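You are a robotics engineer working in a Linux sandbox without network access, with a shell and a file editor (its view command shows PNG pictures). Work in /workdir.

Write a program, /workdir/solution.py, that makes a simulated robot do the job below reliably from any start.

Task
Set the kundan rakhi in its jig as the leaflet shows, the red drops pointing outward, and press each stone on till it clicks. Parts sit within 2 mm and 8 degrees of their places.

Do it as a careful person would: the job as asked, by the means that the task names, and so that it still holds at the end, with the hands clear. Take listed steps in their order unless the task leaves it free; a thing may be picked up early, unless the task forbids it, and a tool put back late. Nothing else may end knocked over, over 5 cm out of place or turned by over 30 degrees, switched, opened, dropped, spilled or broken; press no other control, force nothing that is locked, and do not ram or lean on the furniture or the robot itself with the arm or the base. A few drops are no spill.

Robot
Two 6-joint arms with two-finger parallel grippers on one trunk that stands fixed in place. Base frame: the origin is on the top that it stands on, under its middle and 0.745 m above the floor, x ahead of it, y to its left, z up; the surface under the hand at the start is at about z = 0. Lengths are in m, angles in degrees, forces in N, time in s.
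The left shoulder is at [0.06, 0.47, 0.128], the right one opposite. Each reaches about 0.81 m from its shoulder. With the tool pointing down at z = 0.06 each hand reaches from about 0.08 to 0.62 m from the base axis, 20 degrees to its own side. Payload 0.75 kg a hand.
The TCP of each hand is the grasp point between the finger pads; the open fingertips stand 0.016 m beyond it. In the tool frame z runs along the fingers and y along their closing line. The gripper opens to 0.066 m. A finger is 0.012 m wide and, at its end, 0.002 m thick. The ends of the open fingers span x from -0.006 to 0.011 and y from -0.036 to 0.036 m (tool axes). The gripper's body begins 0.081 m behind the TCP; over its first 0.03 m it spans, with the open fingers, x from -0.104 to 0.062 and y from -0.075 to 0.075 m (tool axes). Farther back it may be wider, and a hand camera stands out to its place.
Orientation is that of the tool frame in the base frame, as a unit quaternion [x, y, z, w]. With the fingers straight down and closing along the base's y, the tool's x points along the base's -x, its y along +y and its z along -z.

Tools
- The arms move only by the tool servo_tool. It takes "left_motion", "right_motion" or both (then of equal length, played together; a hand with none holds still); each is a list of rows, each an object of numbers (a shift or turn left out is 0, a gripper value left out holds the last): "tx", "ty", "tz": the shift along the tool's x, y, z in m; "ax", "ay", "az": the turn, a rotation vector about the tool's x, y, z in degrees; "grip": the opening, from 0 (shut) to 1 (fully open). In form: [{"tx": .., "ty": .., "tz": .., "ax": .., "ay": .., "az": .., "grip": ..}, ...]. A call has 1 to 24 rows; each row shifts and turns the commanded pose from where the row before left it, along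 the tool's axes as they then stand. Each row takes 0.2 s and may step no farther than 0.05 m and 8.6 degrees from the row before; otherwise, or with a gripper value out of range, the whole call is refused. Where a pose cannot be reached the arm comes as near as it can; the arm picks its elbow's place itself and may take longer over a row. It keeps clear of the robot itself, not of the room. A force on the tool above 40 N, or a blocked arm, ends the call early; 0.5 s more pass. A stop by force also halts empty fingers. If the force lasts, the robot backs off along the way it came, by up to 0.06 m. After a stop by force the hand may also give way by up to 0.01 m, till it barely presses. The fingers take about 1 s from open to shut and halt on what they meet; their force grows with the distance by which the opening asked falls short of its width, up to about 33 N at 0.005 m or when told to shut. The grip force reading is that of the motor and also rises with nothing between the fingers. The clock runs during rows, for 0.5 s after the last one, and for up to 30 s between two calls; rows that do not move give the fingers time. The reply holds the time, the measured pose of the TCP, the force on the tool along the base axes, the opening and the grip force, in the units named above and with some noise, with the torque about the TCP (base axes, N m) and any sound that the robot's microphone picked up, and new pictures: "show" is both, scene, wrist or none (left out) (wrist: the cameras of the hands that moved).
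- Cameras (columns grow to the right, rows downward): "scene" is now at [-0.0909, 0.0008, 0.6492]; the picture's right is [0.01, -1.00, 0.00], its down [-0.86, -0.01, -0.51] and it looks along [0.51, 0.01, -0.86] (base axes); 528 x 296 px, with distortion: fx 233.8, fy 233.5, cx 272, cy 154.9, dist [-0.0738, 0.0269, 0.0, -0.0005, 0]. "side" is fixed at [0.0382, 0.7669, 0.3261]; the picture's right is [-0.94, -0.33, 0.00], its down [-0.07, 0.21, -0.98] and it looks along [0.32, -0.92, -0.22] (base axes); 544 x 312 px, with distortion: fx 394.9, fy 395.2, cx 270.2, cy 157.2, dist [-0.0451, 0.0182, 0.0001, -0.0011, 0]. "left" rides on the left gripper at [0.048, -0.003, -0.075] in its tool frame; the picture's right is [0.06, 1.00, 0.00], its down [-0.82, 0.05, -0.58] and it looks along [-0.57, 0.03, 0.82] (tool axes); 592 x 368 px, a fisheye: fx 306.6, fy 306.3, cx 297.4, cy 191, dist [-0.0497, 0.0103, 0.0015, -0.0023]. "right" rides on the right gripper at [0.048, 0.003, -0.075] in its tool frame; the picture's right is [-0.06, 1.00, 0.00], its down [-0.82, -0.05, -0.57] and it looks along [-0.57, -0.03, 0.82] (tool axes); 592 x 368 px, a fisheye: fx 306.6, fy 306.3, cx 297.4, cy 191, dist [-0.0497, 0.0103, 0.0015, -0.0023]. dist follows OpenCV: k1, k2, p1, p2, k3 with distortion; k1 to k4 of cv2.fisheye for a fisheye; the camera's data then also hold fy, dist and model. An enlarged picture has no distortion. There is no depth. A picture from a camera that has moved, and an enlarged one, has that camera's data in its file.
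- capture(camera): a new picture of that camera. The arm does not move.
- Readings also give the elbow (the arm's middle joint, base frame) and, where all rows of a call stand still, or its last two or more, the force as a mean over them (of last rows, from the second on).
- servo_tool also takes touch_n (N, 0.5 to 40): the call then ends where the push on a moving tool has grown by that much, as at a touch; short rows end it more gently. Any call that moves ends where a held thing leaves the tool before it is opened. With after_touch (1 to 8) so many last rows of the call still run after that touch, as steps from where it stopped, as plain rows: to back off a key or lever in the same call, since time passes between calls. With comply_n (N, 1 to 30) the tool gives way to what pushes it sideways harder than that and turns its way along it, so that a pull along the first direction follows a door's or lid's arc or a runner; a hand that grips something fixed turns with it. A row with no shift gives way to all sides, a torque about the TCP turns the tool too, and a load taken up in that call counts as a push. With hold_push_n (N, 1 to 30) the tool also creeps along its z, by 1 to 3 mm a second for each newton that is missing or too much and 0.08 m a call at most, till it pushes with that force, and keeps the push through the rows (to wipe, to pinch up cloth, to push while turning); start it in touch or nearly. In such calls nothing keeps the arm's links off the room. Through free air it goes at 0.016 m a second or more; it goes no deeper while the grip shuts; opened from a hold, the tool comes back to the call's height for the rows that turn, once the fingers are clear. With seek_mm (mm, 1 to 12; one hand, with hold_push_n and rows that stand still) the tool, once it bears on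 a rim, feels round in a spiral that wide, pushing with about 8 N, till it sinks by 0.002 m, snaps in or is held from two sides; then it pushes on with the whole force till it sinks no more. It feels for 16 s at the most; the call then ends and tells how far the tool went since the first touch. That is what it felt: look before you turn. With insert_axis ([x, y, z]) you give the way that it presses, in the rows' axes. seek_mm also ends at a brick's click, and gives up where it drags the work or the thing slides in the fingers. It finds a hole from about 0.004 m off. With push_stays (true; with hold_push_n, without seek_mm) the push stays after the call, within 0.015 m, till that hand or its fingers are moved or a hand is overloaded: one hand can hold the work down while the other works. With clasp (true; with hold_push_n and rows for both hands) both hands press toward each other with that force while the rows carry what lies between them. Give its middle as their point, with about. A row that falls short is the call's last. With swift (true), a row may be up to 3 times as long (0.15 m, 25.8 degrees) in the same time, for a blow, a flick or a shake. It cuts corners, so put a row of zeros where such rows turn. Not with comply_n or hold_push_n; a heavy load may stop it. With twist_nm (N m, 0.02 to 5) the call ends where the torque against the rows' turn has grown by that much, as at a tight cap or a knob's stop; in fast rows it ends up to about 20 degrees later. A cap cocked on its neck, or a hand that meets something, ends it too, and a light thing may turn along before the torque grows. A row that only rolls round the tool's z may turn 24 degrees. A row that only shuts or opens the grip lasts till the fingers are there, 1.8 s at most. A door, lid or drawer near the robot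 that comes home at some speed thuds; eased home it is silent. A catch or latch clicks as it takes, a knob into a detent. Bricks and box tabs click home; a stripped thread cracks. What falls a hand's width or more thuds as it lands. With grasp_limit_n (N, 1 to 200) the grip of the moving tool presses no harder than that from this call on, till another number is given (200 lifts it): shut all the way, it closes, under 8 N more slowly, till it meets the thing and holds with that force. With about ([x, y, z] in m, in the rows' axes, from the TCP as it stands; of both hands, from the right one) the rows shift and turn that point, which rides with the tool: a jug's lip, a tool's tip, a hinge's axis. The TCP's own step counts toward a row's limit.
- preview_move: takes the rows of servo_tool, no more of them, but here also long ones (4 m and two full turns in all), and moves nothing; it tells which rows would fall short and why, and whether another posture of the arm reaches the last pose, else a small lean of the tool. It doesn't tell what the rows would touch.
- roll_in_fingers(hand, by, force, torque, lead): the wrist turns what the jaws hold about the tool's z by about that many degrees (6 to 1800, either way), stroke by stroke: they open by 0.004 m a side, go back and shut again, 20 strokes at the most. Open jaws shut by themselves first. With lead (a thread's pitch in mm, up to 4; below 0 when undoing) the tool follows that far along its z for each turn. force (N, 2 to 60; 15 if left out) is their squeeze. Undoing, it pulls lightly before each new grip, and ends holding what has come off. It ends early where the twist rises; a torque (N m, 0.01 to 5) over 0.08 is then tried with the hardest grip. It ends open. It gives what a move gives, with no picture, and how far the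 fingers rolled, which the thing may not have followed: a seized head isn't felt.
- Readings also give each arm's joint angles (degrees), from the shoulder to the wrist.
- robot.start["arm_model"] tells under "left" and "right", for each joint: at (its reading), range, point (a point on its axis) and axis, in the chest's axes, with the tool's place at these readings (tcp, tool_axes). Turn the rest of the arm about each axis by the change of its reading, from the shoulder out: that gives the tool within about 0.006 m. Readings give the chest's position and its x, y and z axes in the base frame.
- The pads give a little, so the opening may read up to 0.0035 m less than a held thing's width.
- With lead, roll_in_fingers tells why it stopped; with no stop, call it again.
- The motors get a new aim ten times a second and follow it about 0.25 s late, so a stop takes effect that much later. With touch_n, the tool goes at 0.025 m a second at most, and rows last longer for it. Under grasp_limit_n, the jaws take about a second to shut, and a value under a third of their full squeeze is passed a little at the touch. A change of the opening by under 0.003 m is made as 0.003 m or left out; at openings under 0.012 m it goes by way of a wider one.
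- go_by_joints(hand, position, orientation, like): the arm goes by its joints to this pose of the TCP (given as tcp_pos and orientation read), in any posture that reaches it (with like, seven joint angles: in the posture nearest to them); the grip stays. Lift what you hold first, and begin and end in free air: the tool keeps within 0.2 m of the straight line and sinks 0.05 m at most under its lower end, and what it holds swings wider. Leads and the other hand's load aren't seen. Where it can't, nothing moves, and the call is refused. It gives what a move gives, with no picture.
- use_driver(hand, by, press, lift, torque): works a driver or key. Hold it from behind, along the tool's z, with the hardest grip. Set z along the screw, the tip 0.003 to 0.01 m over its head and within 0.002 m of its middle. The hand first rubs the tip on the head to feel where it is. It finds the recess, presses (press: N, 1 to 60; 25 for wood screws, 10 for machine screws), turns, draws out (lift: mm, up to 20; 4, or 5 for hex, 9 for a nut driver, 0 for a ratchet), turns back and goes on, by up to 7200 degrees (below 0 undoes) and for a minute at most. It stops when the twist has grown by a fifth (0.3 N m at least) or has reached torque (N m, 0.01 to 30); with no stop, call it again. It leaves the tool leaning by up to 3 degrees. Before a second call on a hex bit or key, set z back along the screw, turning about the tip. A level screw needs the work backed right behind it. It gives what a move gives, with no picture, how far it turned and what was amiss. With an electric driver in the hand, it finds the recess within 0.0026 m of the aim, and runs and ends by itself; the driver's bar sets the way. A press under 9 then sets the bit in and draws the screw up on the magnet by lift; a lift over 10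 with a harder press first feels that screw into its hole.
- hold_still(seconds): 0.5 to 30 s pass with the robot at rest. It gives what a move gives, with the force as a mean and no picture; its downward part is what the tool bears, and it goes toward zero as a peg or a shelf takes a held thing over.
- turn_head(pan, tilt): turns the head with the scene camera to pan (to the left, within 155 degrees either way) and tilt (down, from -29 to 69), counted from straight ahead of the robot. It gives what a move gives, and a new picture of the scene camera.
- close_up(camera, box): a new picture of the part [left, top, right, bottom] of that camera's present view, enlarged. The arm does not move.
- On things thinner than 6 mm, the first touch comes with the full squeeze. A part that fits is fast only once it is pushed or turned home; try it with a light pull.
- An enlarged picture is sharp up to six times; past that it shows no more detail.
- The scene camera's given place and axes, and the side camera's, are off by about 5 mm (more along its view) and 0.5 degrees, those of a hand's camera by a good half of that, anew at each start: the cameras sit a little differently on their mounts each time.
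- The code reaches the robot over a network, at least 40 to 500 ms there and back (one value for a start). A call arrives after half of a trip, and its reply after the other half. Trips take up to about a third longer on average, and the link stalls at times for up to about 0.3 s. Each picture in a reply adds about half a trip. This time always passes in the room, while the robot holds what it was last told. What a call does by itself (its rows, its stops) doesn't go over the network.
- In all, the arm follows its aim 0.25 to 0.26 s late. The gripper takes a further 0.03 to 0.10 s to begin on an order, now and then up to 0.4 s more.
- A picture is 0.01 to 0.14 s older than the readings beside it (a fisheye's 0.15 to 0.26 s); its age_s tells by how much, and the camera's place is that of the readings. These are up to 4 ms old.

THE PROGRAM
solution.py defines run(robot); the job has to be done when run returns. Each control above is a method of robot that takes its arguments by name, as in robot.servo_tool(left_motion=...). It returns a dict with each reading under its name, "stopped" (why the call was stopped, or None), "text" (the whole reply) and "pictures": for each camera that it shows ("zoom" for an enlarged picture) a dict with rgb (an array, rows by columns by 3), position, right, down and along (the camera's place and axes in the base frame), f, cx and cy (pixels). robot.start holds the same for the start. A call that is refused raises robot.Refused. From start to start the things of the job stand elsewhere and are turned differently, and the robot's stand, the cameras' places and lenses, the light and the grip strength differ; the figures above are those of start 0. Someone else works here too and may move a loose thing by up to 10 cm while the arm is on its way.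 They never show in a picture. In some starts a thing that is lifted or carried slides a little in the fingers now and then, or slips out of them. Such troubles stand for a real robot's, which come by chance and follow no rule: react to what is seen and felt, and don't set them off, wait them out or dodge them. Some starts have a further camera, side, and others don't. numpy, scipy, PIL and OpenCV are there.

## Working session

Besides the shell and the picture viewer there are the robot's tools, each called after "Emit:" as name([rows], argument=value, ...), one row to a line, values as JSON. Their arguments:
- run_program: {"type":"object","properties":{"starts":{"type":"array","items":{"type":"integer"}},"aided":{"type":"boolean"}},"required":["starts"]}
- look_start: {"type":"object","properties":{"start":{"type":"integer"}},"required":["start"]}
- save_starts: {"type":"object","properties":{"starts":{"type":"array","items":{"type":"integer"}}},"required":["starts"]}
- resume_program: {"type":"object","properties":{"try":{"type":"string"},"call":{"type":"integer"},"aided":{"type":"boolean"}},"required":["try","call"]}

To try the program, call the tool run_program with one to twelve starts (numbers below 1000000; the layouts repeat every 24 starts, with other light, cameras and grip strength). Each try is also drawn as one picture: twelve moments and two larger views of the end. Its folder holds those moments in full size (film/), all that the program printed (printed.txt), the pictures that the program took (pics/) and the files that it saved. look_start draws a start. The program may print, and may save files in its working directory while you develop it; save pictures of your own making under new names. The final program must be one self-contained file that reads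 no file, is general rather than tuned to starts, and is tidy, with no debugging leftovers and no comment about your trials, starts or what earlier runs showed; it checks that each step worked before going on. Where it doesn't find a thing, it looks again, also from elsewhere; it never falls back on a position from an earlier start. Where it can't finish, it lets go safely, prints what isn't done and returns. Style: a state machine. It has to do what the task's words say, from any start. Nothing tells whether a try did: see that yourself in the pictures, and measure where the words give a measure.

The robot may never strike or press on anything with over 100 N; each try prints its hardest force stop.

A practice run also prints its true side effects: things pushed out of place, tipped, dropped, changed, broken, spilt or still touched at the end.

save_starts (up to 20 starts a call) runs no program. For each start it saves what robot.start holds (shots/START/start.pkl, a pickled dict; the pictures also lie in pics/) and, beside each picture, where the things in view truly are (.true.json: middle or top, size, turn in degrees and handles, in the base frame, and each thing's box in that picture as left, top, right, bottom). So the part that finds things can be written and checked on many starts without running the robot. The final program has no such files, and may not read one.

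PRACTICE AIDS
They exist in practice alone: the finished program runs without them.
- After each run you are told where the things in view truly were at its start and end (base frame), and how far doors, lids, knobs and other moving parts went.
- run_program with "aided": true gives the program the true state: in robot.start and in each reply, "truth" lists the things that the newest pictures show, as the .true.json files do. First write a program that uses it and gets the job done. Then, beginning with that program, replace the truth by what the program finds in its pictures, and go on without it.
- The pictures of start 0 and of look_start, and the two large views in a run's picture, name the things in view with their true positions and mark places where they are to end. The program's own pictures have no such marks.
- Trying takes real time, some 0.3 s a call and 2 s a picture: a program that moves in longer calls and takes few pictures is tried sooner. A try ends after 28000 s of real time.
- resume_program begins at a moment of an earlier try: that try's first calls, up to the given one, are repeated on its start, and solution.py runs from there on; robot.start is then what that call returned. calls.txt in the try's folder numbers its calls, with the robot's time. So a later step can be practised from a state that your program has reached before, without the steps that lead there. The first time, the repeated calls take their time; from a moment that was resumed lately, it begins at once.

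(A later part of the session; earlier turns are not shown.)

```bash
cd /workdir; cat > tab.py <<'E'
import json,glob,pickle
for s in range(24):
    th={}
    for f in glob.glob(f'shots/{s}/pics/*.true.json'):
        for t in json.load(open(f))['things']:
            th[(t['name'],tuple(t['centre']))]=t
    d=pickle.load(open(f'shots/{s}/start.pkl','rb'))
    print('==',s,list(d['pictures']),d['left_tcp_pos'],d['right_tcp_pos'],d['head pan, tilt'],d['chest position'])
    for k in sorted(th):
        t=th[k]
        if 'stone' in k[0]: continue
        print('   ',k,t.get('size'),t.get('yaw'))
    print('    drops',[(k[1][:2],th[k]['yaw']) for k in sorted(th) if k[0]=='drop stone'])
    print('    round',[(k[1][:2]) for k in sorted(th) if k[0]=='round stone'])
E
python3 tab.py
```

```text
== 0 ['scene', 'right', 'left', 'side'] [0.3254, 0.1351, 0.2313] [0.3406, -0.0914, 0.2304] [0.7, 59.5] [0.0001, -0.0001, 0.1282]
    ('ball chain border', (0.303, 0.27, 0.023)) [0.035, 0.035, 0.005] -90.0
    ('centre tile', (0.315, 0.197, 0.022)) [0.017, 0.017, 0.004] -90.0
    ('crystal border', (0.385, 0.195, 0.023)) [0.044, 0.044, 0.005] -90.0
    ('rakhi backing', (0.298, 0.065, 0.034)) [0.086, 0.086, 0.019] -90.0
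    ('rakhi board', (0.323, 0.065, 0.014)) [0.54, 0.25, 0.027] -90.0
    ('rakhi tie', (0.255, 0.169, 0.014)) None None
    ('ruby border', (0.385, 0.27, 0.023)) [0.026, 0.026, 0.005] -90.0
    drops [((0.32, -0.165), 0.0), ((0.364, -0.085), 0.0), ((0.408, -0.125), 0.0), ((0.408, -0.045), 0.0)]
    round [(0.317, -0.125), (0.317, -0.045), (0.361, -0.165), (0.361, -0.125), (0.405, -0.085)]
== 1 ['scene', 'right', 'left', 'side'] [0.3371, 0.1018, 0.2312] [0.3523, -0.2223, 0.2316] [8.3, 60.3] [0.0002, 0.0001, 0.1276]
    ('ball chain border', (0.303, 0.22, 0.023)) [0.035, 0.035, 0.005] -90.0
    ('centre tile', (0.315, 0.147, 0.022)) [0.017, 0.017, 0.004] -90.0
    ('crystal border', (0.385, 0.145, 0.023)) [0.044, 0.044, 0.005] -90.0
    ('rakhi backing', (0.298, 0.015, 0.034)) [0.086, 0.086, 0.019] -90.0
    ('rakhi board', (0.323, 0.015, 0.014)) [0.54, 0.25, 0.027] -90.0
    ('rakhi tie', (0.255, 0.119, 0.014)) None None
    ('ruby border', (0.385, 0.22, 0.023)) [0.026, 0.026, 0.005] -90.0
    drops [((0.32, -0.215), 0.0), ((0.364, -0.135), 0.0), ((0.408, -0.175), 0.0), ((0.408, -0.095), 0.0)]
    round [(0.317, -0.175), (0.317, -0.095), (0.361, -0.215), (0.361, -0.175), (0.405, -0.135)]
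== 2 ['scene', 'right', 'left', 'side'] [0.3262, 0.135, 0.2318] [0.3172, -0.154, 0.264] [-4.6, 60.1] [0.0, 0.0001, 0.128]
    ('ball chain border', (0.303, 0.27, 0.023)) [0.035, 0.035, 0.005] -90.0
    ('centre tile', (0.315, 0.197, 0.022)) [0.017, 0.017, 0.004] -90.0
    ('crystal border', (0.385, 0.195, 0.023)) [0.044, 0.044, 0.005] -90.0
    ('rakhi backing', (0.298, 0.065, 0.034)) [0.086, 0.086, 0.019] -90.0
    ('rakhi board', (0.323, 0.065, 0.014)) [0.54, 0.25, 0.027] -90.0
    ('rakhi tie', (0.255, 0.169, 0.014)) None None
    ('ruby border', (0.385, 0.27, 0.023)) [0.026, 0.026, 0.005] -90.0
    drops [((0.32, -0.165), 0.0), ((0.364, -0.085), 0.0), ((0.408, -0.125), 0.0), ((0.408, -0.045), 0.0)]
    round [(0.317, -0.125), (0.317, -0.045), (0.361, -0.165), (0.361, -0.125), (0.405, -0.085)]
== 3 ['scene', 'right', 'left', 'side'] [0.3282, 0.1283, 0.2316] [0.3276, -0.1312, 0.2315] [1.0, 56.0] [-0.0002, 0.0, 0.1281]
    ('ball chain border', (0.303, 0.27, 0.023)) [0.035, 0.035, 0.005] -90.0
    ('centre tile', (0.315, 0.197, 0.022)) [0.017, 0.017, 0.004] -90.0
    ('crystal border', (0.385, 0.195, 0.023)) [0.044, 0.044, 0.005] -90.0
    ('rakhi backing', (0.298, 0.065, 0.034)) [0.086, 0.086, 0.019] -90.0
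    ('rakhi board', (0.323, 0.065, 0.014)) [0.54, 0.25, 0.027] -90.0
    ('rakhi tie', (0.255, 0.169, 0.014)) None None
    ('ruby border', (0.385, 0.27, 0.023)) [0.026, 0.026, 0.005] -90.0
    drops [((0.32, -0.165), 0.0), ((0.364, -0.085), 0.0), ((0.408, -0.125), 0.0), ((0.408, -0.045), 0.0)]
    round [(0.317, -0.125), (0.317, -0.045), (0.361, -0.165), (0.361, -0.125), (0.405, -0.085)]
== 4 ['scene', 'right', 'left', 'side'] [0.3966, 0.4698, 0.3037] [0.291, -0.3011, 0.307] [-6.1, 49.2] [0.0, -0.0001, 0.1281]
    ('ball chain border', (0.253, 0.07, 0.023)) [0.035, 0.035, 0.005] -90.0
    ('centre tile', (0.265, -0.003, 0.022)) [0.017, 0.017, 0.004] -90.0
    ('crystal border', (0.335, -0.005, 0.023)) [0.044, 0.044, 0.005] -90.0
    ('orange t-shirt', (0.271, 0.304, 0.032)) None None
    ('rakhi backing', (0.248, -0.135, 0.034)) [0.086, 0.086, 0.019] -90.0
    ('rakhi tie', (0.208, -0.237, 0.014)) None None
    ('ruby border', (0.335, 0.07, 0.023)) [0.026, 0.026, 0.005] -90.0
    drops [((0.27, -0.365), 0.0), ((0.314, -0.285), 0.0), ((0.358, -0.325), 0.0), ((0.358, -0.245), 0.0)]
    round [(0.267, -0.325), (0.267, -0.245), (0.311, -0.365), (0.311, -0.325), (0.355, -0.285)]
== 5 ['scene', 'right', 'left', 'side'] [0.3417, 0.0856, 0.2309] [0.269, -0.2299, 0.3155] [17.3, 55.5] [0.0, 0.0002, 0.1281]
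    ('ball chain border', (0.303, 0.17, 0.023)) [0.035, 0.035, 0.005] -90.0
    ('centre tile', (0.315, 0.097, 0.022)) [0.017, 0.017, 0.004] -90.0
    ('crystal border', (0.385, 0.095, 0.023)) [0.044, 0.044, 0.005] -90.0
    ('rakhi backing', (0.298, -0.035, 0.034)) [0.086, 0.086, 0.019] -90.0
    ('rakhi board', (0.323, -0.035, 0.014)) [0.54, 0.25, 0.027] -90.0
    ('rakhi tie', (0.255, 0.069, 0.014)) None None
    ('ruby border', (0.385, 0.17, 0.023)) [0.026, 0.026, 0.005] -90.0
    drops [((0.32, -0.265), 0.0), ((0.364, -0.185), 0.0), ((0.408, -0.225), 0.0), ((0.408, -0.145), 0.0)]
    round [(0.317, -0.225), (0.317, -0.145), (0.361, -0.265), (0.361, -0.225), (0.405, -0.185)]
== 6 ['scene', 'right', 'left', 'side'] [0.3412, 0.0852, 0.2302] [0.2689, -0.2301, 0.3257] [-18.8, 51.6] [0.0, -0.0001, 0.1281]
    ('ball chain border', (0.303, 0.17, 0.023)) [0.035, 0.035, 0.005] -90.0
    ('centre tile', (0.315, 0.097, 0.022)) [0.017, 0.017, 0.004] -90.0
    ('crystal border', (0.385, 0.095, 0.023)) [0.044, 0.044, 0.005] -90.0
    ('rakhi backing', (0.298, -0.035, 0.034)) [0.086, 0.086, 0.019] -90.0
    ('rakhi board', (0.323, -0.035, 0.014)) [0.54, 0.25, 0.027] -90.0
    ('rakhi tie', (0.255, 0.069, 0.014)) None None
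    ('ruby border', (0.385, 0.17, 0.023)) [0.026, 0.026, 0.005] -90.0
    drops [((0.32, -0.265), 0.0), ((0.364, -0.185), 0.0), ((0.408, -0.225), 0.0), ((0.408, -0.145), 0.0)]
    round [(0.317, -0.225), (0.317, -0.145), (0.361, -0.265), (0.361, -0.225), (0.405, -0.185)]
== 7 ['scene', 'right', 'left', 'side'] [0.3097, 0.1694, 0.2714] [0.3214, -0.1448, 0.2317] [13.9, 61.8] [0.0, -0.0001, 0.1281]
    ('ball chain border', (0.303, 0.27, 0.023)) [0.035, 0.035, 0.005] -90.0
    ('centre tile', (0.315, 0.197, 0.022)) [0.017, 0.017, 0.004] -90.0
    ('crystal border', (0.385, 0.195, 0.023)) [0.044, 0.044, 0.005] -90.0
    ('rakhi backing', (0.298, 0.065, 0.034)) [0.086, 0.086, 0.019] -90.0
    ('rakhi tie', (0.255, 0.169, 0.014)) None None
    ('rakhi tie', (0.258, -0.037, 0.014)) None None
    ('ruby border', (0.385, 0.27, 0.023)) [0.026, 0.026, 0.005] -90.0
    drops [((0.32, -0.165), 0.0), ((0.364, -0.085), 0.0), ((0.408, -0.125), 0.0), ((0.408, -0.045), 0.0)]
    round [(0.317, -0.125), (0.317, -0.045), (0.361, -0.165), (0.361, -0.125), (0.405, -0.085)]
== 8 ['scene', 'right', 'left', 'side'] [0.3963, 0.4698, 0.2701] [0.3599, -0.3581, 0.2761] [1.3, 64.1] [0.0, 0.0001, 0.1279]
    ('ball chain border', (0.353, 0.07, 0.023)) [0.035, 0.035, 0.005] -90.0
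    ('centre tile', (0.365, -0.003, 0.022)) [0.017, 0.017, 0.004] -90.0
    ('crystal border', (0.435, -0.005, 0.023)) [0.044, 0.044, 0.005] -90.0
    ('orange t-shirt', (0.371, 0.305, 0.032)) None None
    ('rakhi backing', (0.348, -0.135, 0.034)) [0.086, 0.086, 0.019] -90.0
    ('rakhi board', (0.373, -0.135, 0.014)) [0.54, 0.25, 0.027] -90.0
    ('rakhi tie', (0.308, -0.237, 0.014)) None None
    ('ruby border', (0.435, 0.07, 0.023)) [0.026, 0.026, 0.005] -90.0
    drops [((0.37, -0.365), 0.0), ((0.414, -0.285), 0.0), ((0.458, -0.325), 0.0)]
    round [(0.367, -0.325), (0.367, -0.245), (0.411, -0.365), (0.411, -0.325), (0.455, -0.285)]
== 9 ['scene', 'right', 'left', 'side'] [0.3309, 0.1199, 0.2308] [0.3536, -0.2199, 0.2323] [21.6, 57.1] [0.0, 0.0, 0.1279]
    ('ball chain border', (0.303, 0.22, 0.023)) [0.035, 0.035, 0.005] -90.0
    ('centre tile', (0.315, 0.147, 0.022)) [0.017, 0.017, 0.004] -90.0
    ('crystal border', (0.385, 0.145, 0.023)) [0.044, 0.044, 0.005] -90.0
    ('rakhi backing', (0.298, 0.015, 0.034)) [0.086, 0.086, 0.019] -90.0
    ('rakhi board', (0.323, 0.015, 0.014)) [0.54, 0.25, 0.027] -90.0
    ('rakhi tie', (0.255, 0.119, 0.014)) None None
    ('ruby border', (0.385, 0.22, 0.023)) [0.026, 0.026, 0.005] -90.0
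    drops [((0.32, -0.215), 0.0), ((0.364, -0.135), 0.0), ((0.408, -0.175), 0.0), ((0.408, -0.095), 0.0)]
    round [(0.317, -0.175), (0.317, -0.095), (0.361, -0.215), (0.361, -0.175), (0.405, -0.135)]
== 10 ['scene', 'right', 'left', 'side'] [0.3295, 0.1244, 0.2311] [0.3249, -0.1359, 0.2639] [-1.3, 58.0] [0.0001, 0.0001, 0.128]
    ('ball chain border', (0.353, 0.22, 0.023)) [0.035, 0.035, 0.005] -90.0
    ('centre tile', (0.365, 0.147, 0.022)) [0.017, 0.017, 0.004] -90.0
    ('crystal border', (0.435, 0.145, 0.023)) [0.044, 0.044, 0.005] -90.0
    ('rakhi backing', (0.348, 0.015, 0.034)) [0.086, 0.086, 0.019] -90.0
    ('rakhi board', (0.373, 0.015, 0.014)) [0.54, 0.25, 0.027] -90.0
    ('rakhi tie', (0.305, 0.119, 0.014)) None None
    ('ruby border', (0.435, 0.22, 0.023)) [0.026, 0.026, 0.005] -90.0
    drops [((0.37, -0.215), 0.0), ((0.414, -0.135), 0.0), ((0.458, -0.175), 0.0), ((0.458, -0.095), 0.0)]
    round [(0.367, -0.175), (0.367, -0.095), (0.411, -0.215), (0.411, -0.175), (0.455, -0.135)]
== 11 ['scene', 'right', 'left', 'side'] [0.3493, 0.0461, 0.2303] [0.2874, -0.2044, 0.2976] [-24.1, 51.4] [0.0, 0.0002, 0.1281]
    ('ball chain border', (0.353, 0.17, 0.023)) [0.035, 0.035, 0.005] -90.0
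    ('centre tile', (0.365, 0.097, 0.022)) [0.017, 0.017, 0.004] -90.0
    ('crystal border', (0.435, 0.095, 0.023)) [0.044, 0.044, 0.005] -90.0
    ('rakhi backing', (0.348, -0.035, 0.034)) [0.086, 0.086, 0.019] -90.0
    ('rakhi board', (0.373, -0.035, 0.014)) [0.54, 0.25, 0.027] -90.0
    ('rakhi tie', (0.305, 0.069, 0.014)) None None
    ('ruby border', (0.435, 0.17, 0.023)) [0.026, 0.026, 0.005] -90.0
    drops [((0.37, -0.265), 0.0), ((0.414, -0.185), 0.0), ((0.458, -0.225), 0.0), ((0.458, -0.145), 0.0)]
    round [(0.367, -0.225), (0.367, -0.145), (0.411, -0.265), (0.411, -0.225), (0.455, -0.185)]
== 12 ['scene', 'right', 'left', 'side'] [0.3134, 0.1623, 0.2823] [0.3354, -0.1054, 0.2308] [21.9, 60.0] [-0.0001, 0.0, 0.1279]
    ('ball chain border', (0.303, 0.27, 0.023)) [0.035, 0.035, 0.005] -90.0
    ('centre tile', (0.315, 0.197, 0.022)) [0.017, 0.017, 0.004] -90.0
    ('crystal border', (0.385, 0.195, 0.023)) [0.044, 0.044, 0.005] -90.0
    ('rakhi backing', (0.298, 0.065, 0.034)) [0.086, 0.086, 0.019] -90.0
    ('rakhi tie', (0.255, 0.169, 0.014)) None None
    ('rakhi tie', (0.258, -0.037, 0.014)) None None
    ('ruby border', (0.385, 0.27, 0.023)) [0.026, 0.026, 0.005] -90.0
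    drops [((0.32, -0.165), 0.0), ((0.364, -0.085), 0.0), ((0.408, -0.125), 0.0), ((0.408, -0.045), 0.0)]
    round [(0.317, -0.125), (0.317, -0.045), (0.361, -0.165), (0.361, -0.125), (0.405, -0.085)]
== 13 ['scene', 'right', 'left', 'side'] [0.2882, 0.0142, 0.2306] [0.3151, -0.3674, 0.3452] [-5.6, 50.4] [0.0003, -0.0001, 0.128]
    ('ball chain border', (0.353, 0.07, 0.023)) [0.035, 0.035, 0.005] -90.0
    ('centre tile', (0.365, -0.003, 0.022)) [0.017, 0.017, 0.004] -90.0
    ('crystal border', (0.435, -0.005, 0.023)) [0.044, 0.044, 0.005] -90.0
    ('rakhi backing', (0.348, -0.135, 0.034)) [0.086, 0.086, 0.019] -90.0
    ('rakhi board', (0.373, -0.135, 0.014)) [0.54, 0.25, 0.027] -90.0
    ('rakhi tie', (0.305, -0.031, 0.014)) None None
    ('ruby border', (0.435, 0.07, 0.023)) [0.026, 0.026, 0.005] -90.0
    drops [((0.37, -0.365), 0.0), ((0.414, -0.285), 0.0), ((0.458, -0.325), 0.0), ((0.458, -0.245), 0.0)]
    round [(0.367, -0.325), (0.367, -0.245), (0.411, -0.365), (0.411, -0.325), (0.455, -0.285)]
== 14 ['scene', 'right', 'left', 'side'] [0.3235, 0.1408, 0.2803] [0.327, -0.1315, 0.2316] [6.6, 58.3] [-0.0, 0.0001, 0.128]
    ('ball chain border', (0.303, 0.27, 0.023)) [0.035, 0.035, 0.005] -90.0
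    ('centre tile', (0.315, 0.197, 0.022)) [0.017, 0.017, 0.004] -90.0
    ('crystal border', (0.385, 0.195, 0.023)) [0.044, 0.044, 0.005] -90.0
    ('rakhi backing', (0.298, 0.065, 0.034)) [0.086, 0.086, 0.019] -90.0
    ('rakhi tie', (0.255, 0.169, 0.014)) None None
    ('rakhi tie', (0.258, -0.038, 0.014)) None None
    ('ruby border', (0.385, 0.27, 0.023)) [0.026, 0.026, 0.005] -90.0
    drops [((0.32, -0.165), 0.0), ((0.364, -0.085), 0.0), ((0.408, -0.125), 0.0), ((0.408, -0.045), 0.0)]
    round [(0.317, -0.125), (0.317, -0.045), (0.361, -0.165), (0.361, -0.125), (0.405, -0.085)]
== 15 ['scene', 'right', 'left', 'side'] [0.2872, 0.0218, 0.2298] [0.3335, -0.3126, 0.2641] [-3.8, 66.0] [-0.0001, -0.0, 0.128]
    ('ball chain border', (0.303, 0.12, 0.023)) [0.035, 0.035, 0.005] -90.0
    ('centre tile', (0.315, 0.047, 0.022)) [0.017, 0.017, 0.004] -90.0
    ('crystal border', (0.385, 0.045, 0.023)) [0.044, 0.044, 0.005] -90.0
    ('rakhi backing', (0.298, -0.085, 0.034)) [0.086, 0.086, 0.019] -90.0
    ('rakhi board', (0.323, -0.085, 0.014)) [0.54, 0.25, 0.027] -90.0
    ('rakhi tie', (0.255, 0.019, 0.014)) None None
    ('ruby border', (0.385, 0.12, 0.023)) [0.026, 0.026, 0.005] -90.0
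    drops [((0.32, -0.315), 0.0), ((0.364, -0.235), 0.0), ((0.408, -0.275), 0.0), ((0.408, -0.195), 0.0)]
    round [(0.317, -0.275), (0.317, -0.195), (0.361, -0.315), (0.361, -0.275), (0.405, -0.235)]
== 16 ['scene', 'right', 'left', 'side'] [0.3078, 0.1727, 0.2322] [0.3375, -0.1014, 0.2588] [-3.1, 59.9] [-0.0, 0.0, 0.128]
    ('ball chain border', (0.303, 0.27, 0.023)) [0.035, 0.035, 0.005] -90.0
    ('centre tile', (0.315, 0.197, 0.022)) [0.017, 0.017, 0.004] -90.0
    ('crystal border', (0.385, 0.195, 0.023)) [0.044, 0.044, 0.005] -90.0
    ('rakhi backing', (0.298, 0.065, 0.034)) [0.086, 0.086, 0.019] -90.0
    ('rakhi board', (0.323, 0.065, 0.014)) [0.54, 0.25, 0.027] -90.0
    ('rakhi tie', (0.255, 0.169, 0.014)) None None
    ('ruby border', (0.385, 0.27, 0.023)) [0.026, 0.026, 0.005] -90.0
    drops [((0.32, -0.165), 0.0), ((0.364, -0.085), 0.0), ((0.408, -0.125), 0.0), ((0.408, -0.045), 0.0)]
    round [(0.317, -0.125), (0.317, -0.045), (0.361, -0.165), (0.361, -0.125), (0.405, -0.085)]
== 17 ['scene', 'right', 'left', 'side'] [0.3944, 0.4695, 0.2029] [0.2649, -0.3847, 0.3418] [-33.0, 64.9] [-0.0001, -0.0, 0.128]
    ('ball chain border', (0.253, 0.07, 0.023)) [0.035, 0.035, 0.005] -90.0
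    ('centre tile', (0.265, -0.003, 0.022)) [0.017, 0.017, 0.004] -90.0
    ('crystal border', (0.335, -0.005, 0.023)) [0.044, 0.044, 0.005] -90.0
    ('orange t-shirt', (0.271, 0.304, 0.032)) None None
    ('rakhi backing', (0.248, -0.135, 0.034)) [0.086, 0.086, 0.019] -90.0
    ('rakhi tie', (0.208, -0.237, 0.014)) None None
    ('ruby border', (0.335, 0.07, 0.023)) [0.026, 0.026, 0.005] -90.0
    drops [((0.27, -0.365), 0.0), ((0.314, -0.285), 0.0), ((0.358, -0.325), 0.0), ((0.358, -0.245), 0.0)]
    round [(0.267, -0.325), (0.267, -0.245), (0.311, -0.365), (0.311, -0.325), (0.355, -0.285)]
== 18 ['scene', 'right', 'left', 'side'] [0.3335, 0.1141, 0.2311] [0.3205, -0.1478, 0.2315] [-2.5, 46.7] [0.0001, -0.0, 0.128]
    ('ball chain border', (0.303, 0.22, 0.023)) [0.035, 0.035, 0.005] -90.0
    ('centre tile', (0.315, 0.147, 0.022)) [0.017, 0.017, 0.004] -90.0
    ('crystal border', (0.385, 0.145, 0.023)) [0.044, 0.044, 0.005] -90.0
    ('rakhi backing', (0.298, 0.015, 0.034)) [0.086, 0.086, 0.019] -90.0
    ('rakhi tie', (0.255, 0.119, 0.014)) None None
    ('rakhi tie', (0.258, -0.087, 0.014)) None None
    ('ruby border', (0.385, 0.22, 0.023)) [0.026, 0.026, 0.005] -90.0
    drops [((0.32, -0.215), 0.0), ((0.364, -0.135), 0.0), ((0.408, -0.175), 0.0), ((0.408, -0.095), 0.0)]
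    round [(0.317, -0.175), (0.317, -0.095), (0.361, -0.215), (0.361, -0.175), (0.405, -0.135)]
== 19 ['scene', 'right', 'left', 'side'] [0.2861, 0.0292, 0.2306] [0.278, -0.3134, 0.3582] [0.2, 53.4] [0.0, -0.0001, 0.128]
    ('ball chain border', (0.303, 0.12, 0.023)) [0.035, 0.035, 0.005] -90.0
    ('centre tile', (0.315, 0.047, 0.022)) [0.017, 0.017, 0.004] -90.0
    ('crystal border', (0.385, 0.045, 0.023)) [0.044, 0.044, 0.005] -90.0
    ('rakhi backing', (0.298, -0.085, 0.034)) [0.086, 0.086, 0.019] -90.0
    ('rakhi board', (0.323, -0.085, 0.014)) [0.54, 0.25, 0.027] -90.0
    ('rakhi tie', (0.255, 0.019, 0.014)) None None
    ('rakhi tie', (0.258, -0.188, 0.014)) None None
    ('ruby border', (0.385, 0.12, 0.023)) [0.026, 0.026, 0.005] -90.0
    drops [((0.32, -0.315), 0.0), ((0.364, -0.235), 0.0), ((0.408, -0.275), 0.0), ((0.408, -0.195), 0.0)]
    round [(0.317, -0.275), (0.317, -0.195), (0.361, -0.315), (0.361, -0.275)]
== 20 ['scene', 'right', 'left', 'side'] [0.3951, 0.4701, 0.2029] [0.2893, -0.3704, 0.3335] [-35.7, 51.8] [0.0001, -0.0, 0.1281]
    ('ball chain border', (0.303, 0.07, 0.023)) [0.035, 0.035, 0.005] -90.0
    ('centre tile', (0.315, -0.003, 0.022)) [0.017, 0.017, 0.004] -90.0
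    ('crystal border', (0.385, -0.005, 0.023)) [0.044, 0.044, 0.005] -90.0
    ('orange t-shirt', (0.321, 0.305, 0.032)) None None
    ('rakhi backing', (0.298, -0.135, 0.034)) [0.086, 0.086, 0.019] -90.0
    ('rakhi tie', (0.258, -0.237, 0.014)) None None
    ('ruby border', (0.385, 0.07, 0.023)) [0.026, 0.026, 0.005] -90.0
    drops [((0.32, -0.365), 0.0), ((0.364, -0.285), 0.0), ((0.408, -0.325), 0.0), ((0.408, -0.245), 0.0)]
    round [(0.317, -0.325), (0.317, -0.245), (0.361, -0.365), (0.361, -0.325), (0.405, -0.285)]
== 21 ['scene', 'right', 'left', 'side'] [0.3456, 0.0705, 0.2304] [0.3107, -0.1673, 0.232] [-21.0, 66.0] [0.0001, -0.0002, 0.1282]
    ('ball chain border', (0.303, 0.22, 0.023)) [0.035, 0.035, 0.005] -90.0
    ('centre tile', (0.315, 0.147, 0.022)) [0.017, 0.017, 0.004] -90.0
    ('crystal border', (0.385, 0.145, 0.023)) [0.044, 0.044, 0.005] -90.0
    ('rakhi backing', (0.298, 0.015, 0.034)) [0.086, 0.086, 0.019] -90.0
    ('rakhi board', (0.323, 0.015, 0.014)) [0.54, 0.25, 0.027] -90.0
    ('rakhi tie', (0.255, 0.119, 0.014)) None None
    ('ruby border', (0.385, 0.22, 0.023)) [0.026, 0.026, 0.005] -90.0
    drops [((0.32, -0.215), 0.0), ((0.364, -0.135), 0.0), ((0.408, -0.175), 0.0), ((0.408, -0.095), 0.0)]
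    round [(0.317, -0.175), (0.317, -0.095), (0.361, -0.215), (0.361, -0.175), (0.405, -0.135)]
== 22 ['scene', 'right', 'left', 'side'] [0.3943, 0.471, 0.2034] [0.2833, -0.4329, 0.343] [-31.9, 54.3] [0.0, -0.0001, 0.1278]
    ('ball chain border', (0.253, 0.07, 0.023)) [0.035, 0.035, 0.005] -90.0
    ('centre tile', (0.265, -0.003, 0.022)) [0.017, 0.017, 0.004] -90.0
    ('crystal border', (0.335, -0.005, 0.023)) [0.044, 0.044, 0.005] -90.0
    ('orange t-shirt', (0.271, 0.304, 0.032)) None None
    ('rakhi backing', (0.248, -0.135, 0.034)) [0.086, 0.086, 0.019] -90.0
    ('rakhi tie', (0.208, -0.237, 0.014)) None None
    ('ruby border', (0.335, 0.07, 0.023)) [0.026, 0.026, 0.005] -90.0
    drops [((0.27, -0.365), 0.0), ((0.314, -0.285), 0.0), ((0.358, -0.325), 0.0), ((0.358, -0.245), 0.0)]
    round [(0.267, -0.325), (0.267, -0.245), (0.311, -0.365), (0.311, -0.325), (0.355, -0.285)]
== 23 ['scene', 'right', 'left', 'side'] [0.2862, 0.0274, 0.2309] [0.3008, -0.291, 0.3352] [-9.8, 55.3] [0.0, 0.0, 0.128]
    ('ball chain border', (0.303, 0.12, 0.023)) [0.035, 0.035, 0.005] -90.0
    ('centre tile', (0.315, 0.047, 0.022)) [0.017, 0.017, 0.004] -90.0
    ('crystal border', (0.385, 0.045, 0.023)) [0.044, 0.044, 0.005] -90.0
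    ('rakhi backing', (0.298, -0.085, 0.034)) [0.086, 0.086, 0.019] -90.0
    ('rakhi board', (0.323, -0.085, 0.014)) [0.54, 0.25, 0.027] -90.0
    ('rakhi tie', (0.255, 0.019, 0.014)) None None
    ('ruby border', (0.385, 0.12, 0.023)) [0.026, 0.026, 0.005] -90.0
    drops [((0.32, -0.315), 0.0), ((0.364, -0.235), 0.0), ((0.408, -0.275), 0.0), ((0.408, -0.195), 0.0)]
    round [(0.317, -0.275), (0.317, -0.195), (0.361, -0.315), (0.361, -0.275), (0.405, -0.235)]
```

```bash
cd /workdir; cat > lib0.py <<'E'
import numpy as np, cv2, pickle, json
from scipy.spatial.transform import Rotation as Rot
DOWN=np.diag([-1.,1.,-1.])
def Rz(d): return Rot.from_euler('z',d,degrees=True).as_matrix()
def Ry(d): return Rot.from_euler('y',d,degrees=True).as_matrix()
def Rx(d): return Rot.from_euler('x',d,degrees=True).as_matrix()
class Arm:
    def __init__(s,robot,side):
        s.robot=robot; s.side=side; s.r=robot.start
        s.p,s.R=s.meas()
    def meas(s):
        return np.array(s.r[s.side+'_tcp_pos']),Rot.from_quat(s.r[s.side+'_orientation']).as_matrix()
    def rows(s,p,R,step=0.04,turn=8,n=None):
        rv=Rot.from_matrix(s.R.T@R).as_rotvec(degrees=True)
        n=n or int(max(1,np.ceil(np.linalg.norm(p-s.p)/step),np.ceil(np.linalg.norm(rv)/turn)))
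        out=[];Rc=s.R;d=(p-s.p)/n
        for i in range(n):
            t=Rc.T@d
            out.append(dict(tx=t[0],ty=t[1],tz=t[2],ax=rv[0]/n,ay=rv[1]/n,az=rv[2]/n))
            Rc=Rc@Rot.from_rotvec(rv/n,degrees=True).as_matrix()
        return [{k:float(v) for k,v in r.items()} for r in out]
    def go(s,p,R=None,grip=None,step=0.04,still=0,n=None,**kw):
        p=np.array(p,float);R=s.R if R is None else R
        rows=s.rows(p,R,step,n=n)+[dict(tx=0.0) for _ in range(still)]
        if grip is not None: rows[0]['grip']=grip
        while rows:
            s.r=s.robot.servo_tool(**{s.side+'_motion':rows[:24]},**(kw if len(rows)<=24 else {}))
            rows=rows[24:]
        s.p,s.R=p,R
        mp,mR=s.meas()
        print(s.side,'t',s.r['t'],'cmd',p.round(4),'err mm',((mp-p)*1e3).round(1),'rot',Rot.from_matrix(mR@R.T).as_rotvec(degrees=True).round(2),'F',s.r[s.side+'_wrist_force'],'w',s.r[s.side+'_width'],s.r[s.side+'_gripper_force'],s.r['stopped'])
        return s.r
E
cat > e1.py <<'E'
def run(robot):
    L=Arm(robot,'left');R=Arm(robot,'right')
    r=robot.close_up(camera='side',box=[30,90,230,260]); print(r['text']); print({k:v for k,v in r['pictures']['zoom'].items() if k!='rgb'},r['pictures']['zoom']['rgb'].shape)
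    L.go([0.30,0.35,0.25],DOWN)
    R.go([0.30,-0.25,0.25],DOWN)
    r=robot.turn_head(pan=5,tilt=48);print(r['text'])
    r=robot.close_up(camera='scene',box=[200,50,350,170]); print(r['text'])
    r=robot.capture(camera='scene')
    L.go([0.36,0.065,0.16],DOWN@Ry(-20),show='wrist')
    r=robot.close_up(camera='left',box=[150,0,450,200]); print(r['text'])
    L.go([0.30,0.065,0.10],DOWN,show='wrist')
    print(L.r['text'])
    r=robot.close_up(camera='left',box=[200,0,400,200]); print(r['text'])
    L.go([0.30,0.065,0.08],DOWN,show='wrist')
    r=robot.close_up(camera='left',box=[200,50,400,250]); print(r['text'])
    L.go([0.385,0.195,0.07],DOWN,show='wrist')
    r=robot.close_up(camera='left',box=[200,50,400,250]); print(r['text'])
    L.go([0.385,0.27,0.07],DOWN,show='wrist')
    r=robot.close_up(camera='left',box=[200,50,400,250]); print(r['text'])
    L.go([0.303,0.27,0.07],DOWN,show='wrist')
    r=robot.close_up(camera='left',box=[200,50,400,250]); print(r['text'])
    L.go([0.315,0.197,0.07],DOWN,show='wrist')
    r=robot.close_up(camera='left',box=[200,50,400,250]); print(r['text'])
    L.go([0.30,0.35,0.25],DOWN)
    R.go([0.364,-0.105,0.07],DOWN,show='wrist',grip=0.3)
    r=robot.close_up(camera='right',box=[200,50,400,250]); print(r['text'])
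    R.go([0.364,-0.105,0.2],DOWN,show='wrist',grip=0.0,still=4)
E
cat lib0.py e1.py > solution.py
```

```text
(no output)
```

Emit:
run_program(starts=[0], aided=true)

```text
start 0: the program ran to its end; ended at 30 s after 24 calls; force stops 0; side effects: none; picture: runs/004_start0/film.png
truly, at the start (base frame, m): crystal border middle [0.385, 0.195, 0.023], turned -90.0 degrees; ball chain border middle [0.303, 0.27, 0.023], turned -90.0 degrees; ruby border middle [0.385, 0.27, 0.023], turned -90.0 degrees; centre tile middle [0.315, 0.197, 0.022], turned -90.0 degrees; drop stone middle [0.408, -0.045, 0.024], turned 0.0 degrees; drop stone middle [0.408, -0.125, 0.024], turned 0.0 degrees; drop stone middle [0.364, -0.085, 0.024], turned 0.0 degrees; drop stone middle [0.32, -0.165, 0.024], turned 0.0 degrees; round stone middle [0.405, -0.085, 0.024], turned -90.0 degrees; round stone middle [0.361, -0.165, 0.024], turned -90.0 degrees; round stone middle [0.317, -0.045, 0.024], turned -90.0 degrees; round stone middle [0.317, -0.125, 0.024], turned -90.0 degrees; round stone middle [0.361, -0.125, 0.024], turned -90.0 degrees; rakhi backing middle [0.298, 0.065, 0.034], turned -90.0 degrees; rakhi tie middle [0.255, 0.169, 0.014]; rakhi board middle [0.323, 0.065, 0.014], turned -90.0 degrees
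truly, at the end (base frame, m): crystal border middle [0.385, 0.195, 0.023], turned -90.0 degrees; ball chain border middle [0.303, 0.27, 0.023], turned -90.0 degrees; ruby border middle [0.385, 0.27, 0.023], turned -90.0 degrees; centre tile middle [0.315, 0.197, 0.022], turned -90.0 degrees; drop stone middle [0.408, -0.045, 0.024], turned 0.0 degrees; drop stone middle [0.408, -0.125, 0.024], turned 0.0 degrees; drop stone middle [0.364, -0.085, 0.024], turned 0.0 degrees; drop stone middle [0.32, -0.165, 0.024], turned 0.0 degrees; round stone middle [0.405, -0.085, 0.024], turned -90.0 degrees; round stone middle [0.361, -0.165, 0.024], turned -90.0 degrees; round stone middle [0.317, -0.045, 0.024], turned -90.0 degrees; round stone middle [0.317, -0.125, 0.024], turned -90.0 degrees; round stone middle [0.361, -0.125, 0.024], turned -90.0 degrees; rakhi tie middle [0.258, -0.037, 0.014]; rakhi backing middle [0.298, 0.065, 0.034], turned -90.0 degrees; rakhi board middle [0.323, 0.065, 0.014], turned -90.0 degrees
.0, 0.0], [0.0, 1.0, 0.0], [0.0, 0.0, 1.0]]
head pan, tilt: [5.0, 48.1]
2.42 times; it has an f, cx and cy of its own
left t 9.3 cmd [0.36  0.065 0.16 ] err mm [-2.5  2.   0. ] rot [ 0.17  0.19 -0.32] F [-5.2, 9.6, -4.1] w 0.0659 0.1 None
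1.47 times; it has an f, cx and cy of its own
left t 11.4 cmd [0.3   0.065 0.1  ] err mm [ 1.8 -2.2  6.8] rot [-0.57 -1.03 -0.11] F [-0.4, -1.1, 2.9] w 0.0659 0.1 None
t: 11.4
left_tcp_pos: [0.3018, 0.0628, 0.1068]
left_orientation: [0.001, 1.0, -0.005, 0.009]
left_wrist_force: [-0.4, -1.1, 2.9]
left_moment: [-0.01, -0.11, -0.01]
left_width: 0.0659
left_gripper_force: 0.1
left_joint angles: [59.5, 24.4, 0.0, 79.1, -0.6, 75.4, 59.5]
left_elbow: [0.15, 0.3159, 0.3768]
right_tcp_pos: [0.3006, -0.2491, 0.2477]
right_orientation: [0.003, 1.0, -0.001, -0.003]
right_wrist_force: [6.3, 6.5, 4.7]
right_moment: [-0.22, 0.09, -0.01]
right_width: 0.0659
right_gripper_force: 0.0
right_joint angles: [42.5, -5.9, 0.0, 93.0, 0.2, 93.3, 42.8]
right_elbow: [0.0811, -0.451, 0.4331]
left joints allow a turn about the tool's z of: [230.0, -110.0]
chest position: [0.0001, -0.0001, 0.1282]
chest axes: [[1.0, 0.0, 0.0], [0.0, 1.0, 0.0], [0.0, 0.0, 1.0]]
head pan, tilt: [5.1, 48.1]
2.37 times; it has an f, cx and cy of its own
left t 13.1 cmd [0.3   0.065 0.08 ] err mm [ 1.  -1.7  7.2] rot [-0.46 -0.8   0.  ] F [1.8, -1.4, 4.2] w 0.0659 0.1 None
2.59 times; it has an f, cx and cy of its own
left t 15.4 cmd [0.385 0.195 0.07 ] err mm [ 0.5 -1.4 -5.7] rot [0.46 0.57 0.34] F [10.1, -8.0, -1.5] w 0.0659 0.1 None
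2.59 times; it has an f, cx and cy of its own
left t 17.4 cmd [0.385 0.27  0.07 ] err mm [ 1.5 -1.6 -3.5] rot [0.23 0.46 0.23] F [8.2, -5.1, -0.5] w 0.0659 0.1 None
2.59 times; it has an f, cx and cy of its own
left t 19.5 cmd [0.303 0.27  0.07 ] err mm [ 2.4 -0.9 -1.4] rot [0.11 0.34 0.  ] F [6.7, -5.5, -1.2] w 0.0659 0.0 None
2.59 times; it has an f, cx and cy of its own
left t 21.4 cmd [0.315 0.197 0.07 ] err mm [-1.5  2.8  0.4] rot [-0.23 -0.11  0.  ] F [-5.8, 5.4, -0.9] w 0.0659 0.1 None
2.59 times; it has an f, cx and cy of its own
left t 24.1 cmd [0.3  0.35 0.25] err mm [ 0.1 -0.1 -6.1] rot [0.   0.57 0.23] F [-0.1, -1.3, -5.3] w 0.0659 0.0 None
right t 26.1 cmd [ 0.364 -0.105  0.07 ] err mm [-1.5 -2.4  2.2] rot [0.   0.23 0.11] F [-6.3, -7.6, 0.5] w 0.0199 0.0 None
2.59 times; it has an f, cx and cy of its own
right t 29.2 cmd [ 0.364 -0.105  0.2  ] err mm [ -0.3   0.3 -10.8] rot [-0.8   0.92  0.11] F [0.9, 0.6, -4.9] w 0.0 25.5 None
```

```bash
cd /workdir; ls -R runs/004_start0; head -40 runs/004_start0/printed.txt; cat runs/004_start0/calls.txt
```

```text
runs/004_start0:
calls.txt
film
film.png
pics
printed.txt
solution.py

runs/004_start0/film:
00_0s.png
01_6s.png
02_6s.png
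03_7s.png
04_12s.png
05_12s.png
06_17s.png
07_17s.png
08_24s.png
09_29s.png
10_29s.png
11_30s.png

runs/004_start0/pics:
000_left.json
000_left.png
000_right.json
000_right.png
000_scene.json
000_scene.png
000_side.json
000_side.png
001_zoom.json
001_zoom.png
004_scene.json
004_scene.png
005_zoom.json
005_zoom.png
006_scene.json
006_scene.png
007_left.json
007_left.png
008_zoom.json
008_zoom.png
009_left.json
009_left.png
010_zoom.json
010_zoom.png
012_left.json
012_left.png
013_zoom.json
013_zoom.png
014_left.json
014_left.png
015_zoom.json
015_zoom.png
016_left.json
016_left.png
018_zoom.json
018_zoom.png
019_left.json
019_left.png
020_zoom.json
020_zoom.png
021_left.json
021_left.png
022_zoom.json
022_zoom.png
025_right.json
025_right.png
026_zoom.json
026_zoom.png
027_right.json
027_right.png
1.82 times; it has an f, cx and cy of its own
{'position': array([0.0382, 0.7669, 0.3261]), 'right': array([-0.9449, -0.3274,  0.    ]), 'down': array([-0.0721,  0.2081, -0.9755]), 'along': array([ 0.3193, -0.9217, -0.2202]), 'f': 718.2, 'cx': 515.5, 'cy': 123.8, 'age_s': 0.114} (314, 544, 3)
left t 2.4 cmd [0.3  0.35 0.25] err mm [ 1.5 -1.9 -0.3] rot [-0.34 -0.11  0.  ] F [6.6, -3.4, 4.1] w 0.0659 0.1 None
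right t 4.2 cmd [ 0.3  -0.25  0.25] err mm [ 1.   1.1 -1.3] rot [-0.11  0.34 -0.34] F [5.5, 6.1, 4.1] w 0.0659 0.1 None
t: 5.7
left_tcp_pos: [0.3015, 0.3487, 0.249]
left_orientation: [-0.002, 1.0, -0.003, -0.001]
left_wrist_force: [6.6, -3.7, 3.0]
left_moment: [0.0, -0.15, 0.04]
left_width: 0.0659
left_gripper_force: 0.1
left_joint angles: [26.4, -16.8, 0.0, 103.7, 0.3, 93.1, 26.6]
left_elbow: [0.0341, 0.4831, 0.432]
right_tcp_pos: [0.3006, -0.249, 0.2477]
right_orientation: [0.003, 1.0, -0.001, -0.003]
right_wrist_force: [6.3, 6.9, 4.7]
right_moment: [-0.15, 0.06, -0.03]
right_width: 0.0659
right_gripper_force: 0.1
right_joint angles: [42.5, -5.9, 0.0, 93.0, 0.2, 93.3, 42.8]
right_elbow: [0.0811, -0.451, 0.4331]
chest position: [0.0001, -0.0001, 0.1282]
chest axes: [[1.0, 0.0, 0.0], [0.0, 1.0, 0.0], [0.0, 0.0, 1.0]]
head pan, tilt: [5.0, 48.1]
2.42 times; it has an f, cx and cy of its own
left t 9.3 cmd [0.36  0.065 0.16 ] err mm [-2.5  2.   0. ] rot [ 0.17  0.19 -0.32] F [-5.2, 9.6, -4.1] w 0.0659 0.1 None
1.47 times; it has an f, cx and cy of its own
left t 11.4 cmd [0.3   0.065 0.1  ] err mm [ 1.8 -2.2  6.8] rot [-0.57 -1.03 -0.11] F [-0.4, -1.1, 2.9] w 0.0659 0.1 None
t: 11.4
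left_tcp_pos: [0.3018, 0.0628, 0.1068]
left_orientation: [0.001, 1.0, -0.005, 0.009]
left_wrist_force: [-0.4, -1.1, 2.9]
left_moment: [-0.01, -0.11, -0.01]
left_width: 0.0659
left_gripper_force: 0.1
left_joint angles: [59.5, 24.4, 0.0, 79.1, -0.6, 75.4, 59.5]
left_elbow: [0.15, 0.3159, 0.3768]
right_tcp_pos: [0.3006, -0.2491, 0.2477]
right_orientation: [0.003, 1.0, -0.001, -0.003]
right_wrist_force: [6.3, 6.5, 4.7]
1 0.2 s close_up
2 2.4 s servo_tool
3 4.2 s servo_tool
4 5.7 s turn_head
5 6.2 s close_up
6 6.7 s capture
7 9.3 s servo_tool
8 9.8 s close_up
9 11.4 s servo_tool
10 11.9 s close_up
11 13.1 s servo_tool
12 13.6 s close_up
13 15.4 s servo_tool
14 15.9 s close_up
15 17.4 s servo_tool
16 17.9 s close_up
17 19.5 s servo_tool
18 20.0 s close_up
19 21.4 s servo_tool
20 21.9 s close_up
21 24.1 s servo_tool
22 26.1 s servo_tool
23 26.6 s close_up
24 29.2 s servo_tool
```

View /workdir/runs/004_start0/film.png

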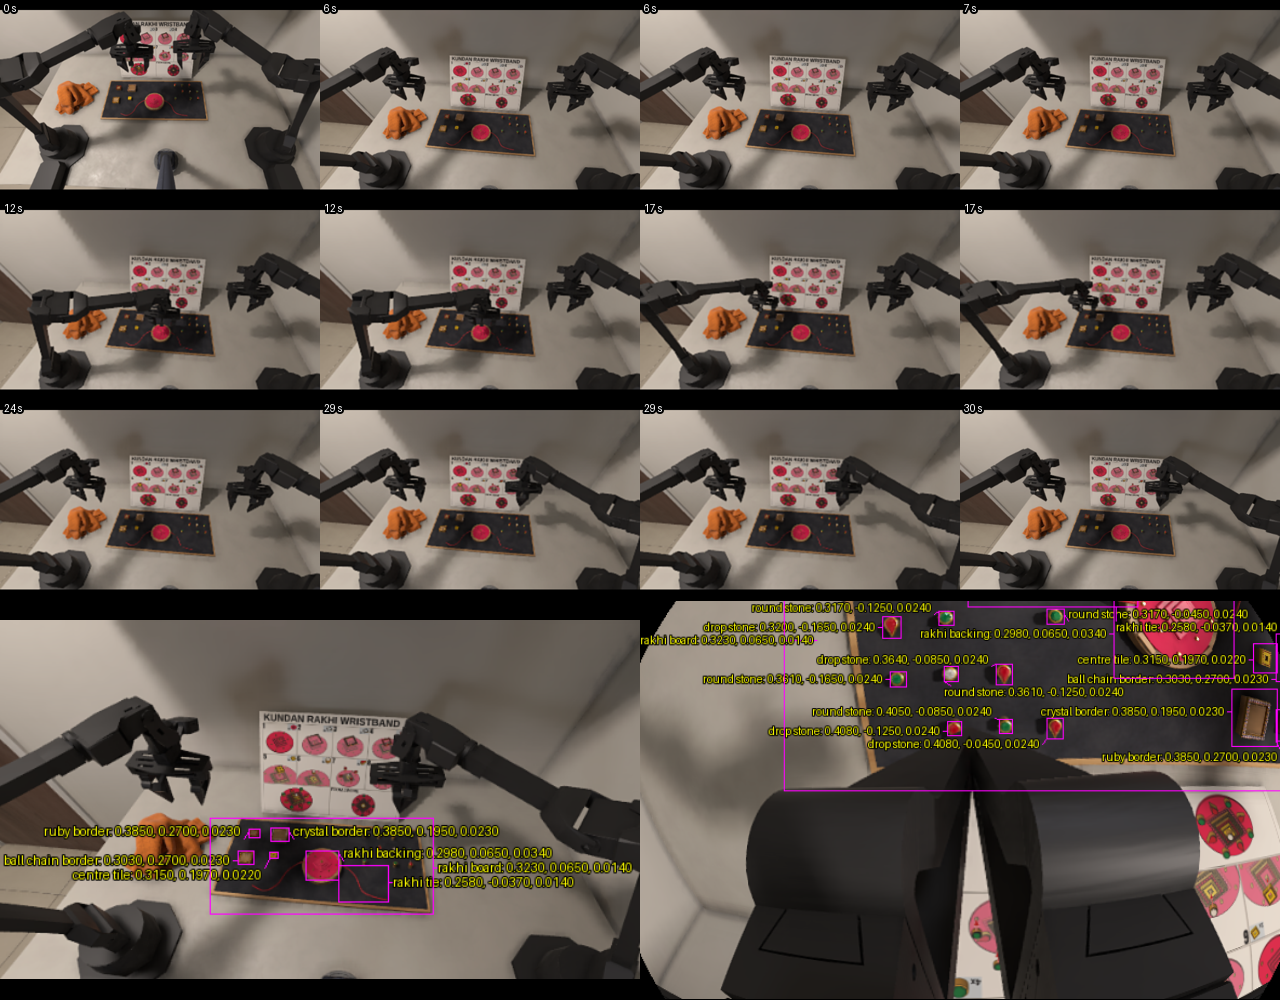

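```bash
cd /workdir; cat > mont.py <<'E'
import sys,cv2,numpy as np
def mont(files,out,cols=2,scale=1.0,rot=False):
    ims=[cv2.imread(f) if isinstance(f,str) else f for f in files]
    if rot: ims=[i[::-1,::-1] for i in ims]
    ims=[cv2.resize(i,None,fx=scale,fy=scale,interpolation=cv2.INTER_CUBIC) for i in ims]
    h=max(i.shape[0] for i in ims);w=max(i.shape[1] for i in ims)
    rows=-(-len(ims)//cols)
    M=np.zeros((rows*h,cols*w,3),np.uint8)
    for k,i in enumerate(ims):
        M[k//cols*h:k//cols*h+i.shape[0],k%cols*w:k%cols*w+i.shape[1]]=i
        if isinstance(files[k],str): cv2.putText(M,files[k].split('/')[-1],(k%cols*w+3,k//cols*h+12),0,0.4,(0,255,255),1)
    cv2.imwrite(out,M)
if __name__=='__main__':
    mont(sys.argv[4:],sys.argv[1],int(sys.argv[2]),float(sys.argv[3]))
E
P=runs/004_start0/pics; python3 mont.py /tmp/a.png 2 1.3 $P/001_zoom.png $P/005_zoom.png $P/007_left.png $P/008_zoom.png;  python3 mont.py /tmp/b.png 2 1.3 $P/009_left.png $P/010_zoom.png $P/012_left.png $P/013_zoom.png; python3 mont.py /tmp/c.png 2 1.2 $P/015_zoom.png $P/018_zoom.png $P/020_zoom.png $P/022_zoom.png $P/025_right.png $P/026_zoom.png; cat $P/013_zoom.json
```

```text
{"position": [0.2529, 0.061, 0.1608], "right": [-0.0596, 0.9982, -0.0102], "down": [0.8086, 0.0543, 0.5858], "along": [0.5853, 0.0266, -0.8104], "f": 793.9, "cx": 287.5, "cy": 424.0, "age_s": 0.255}
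```

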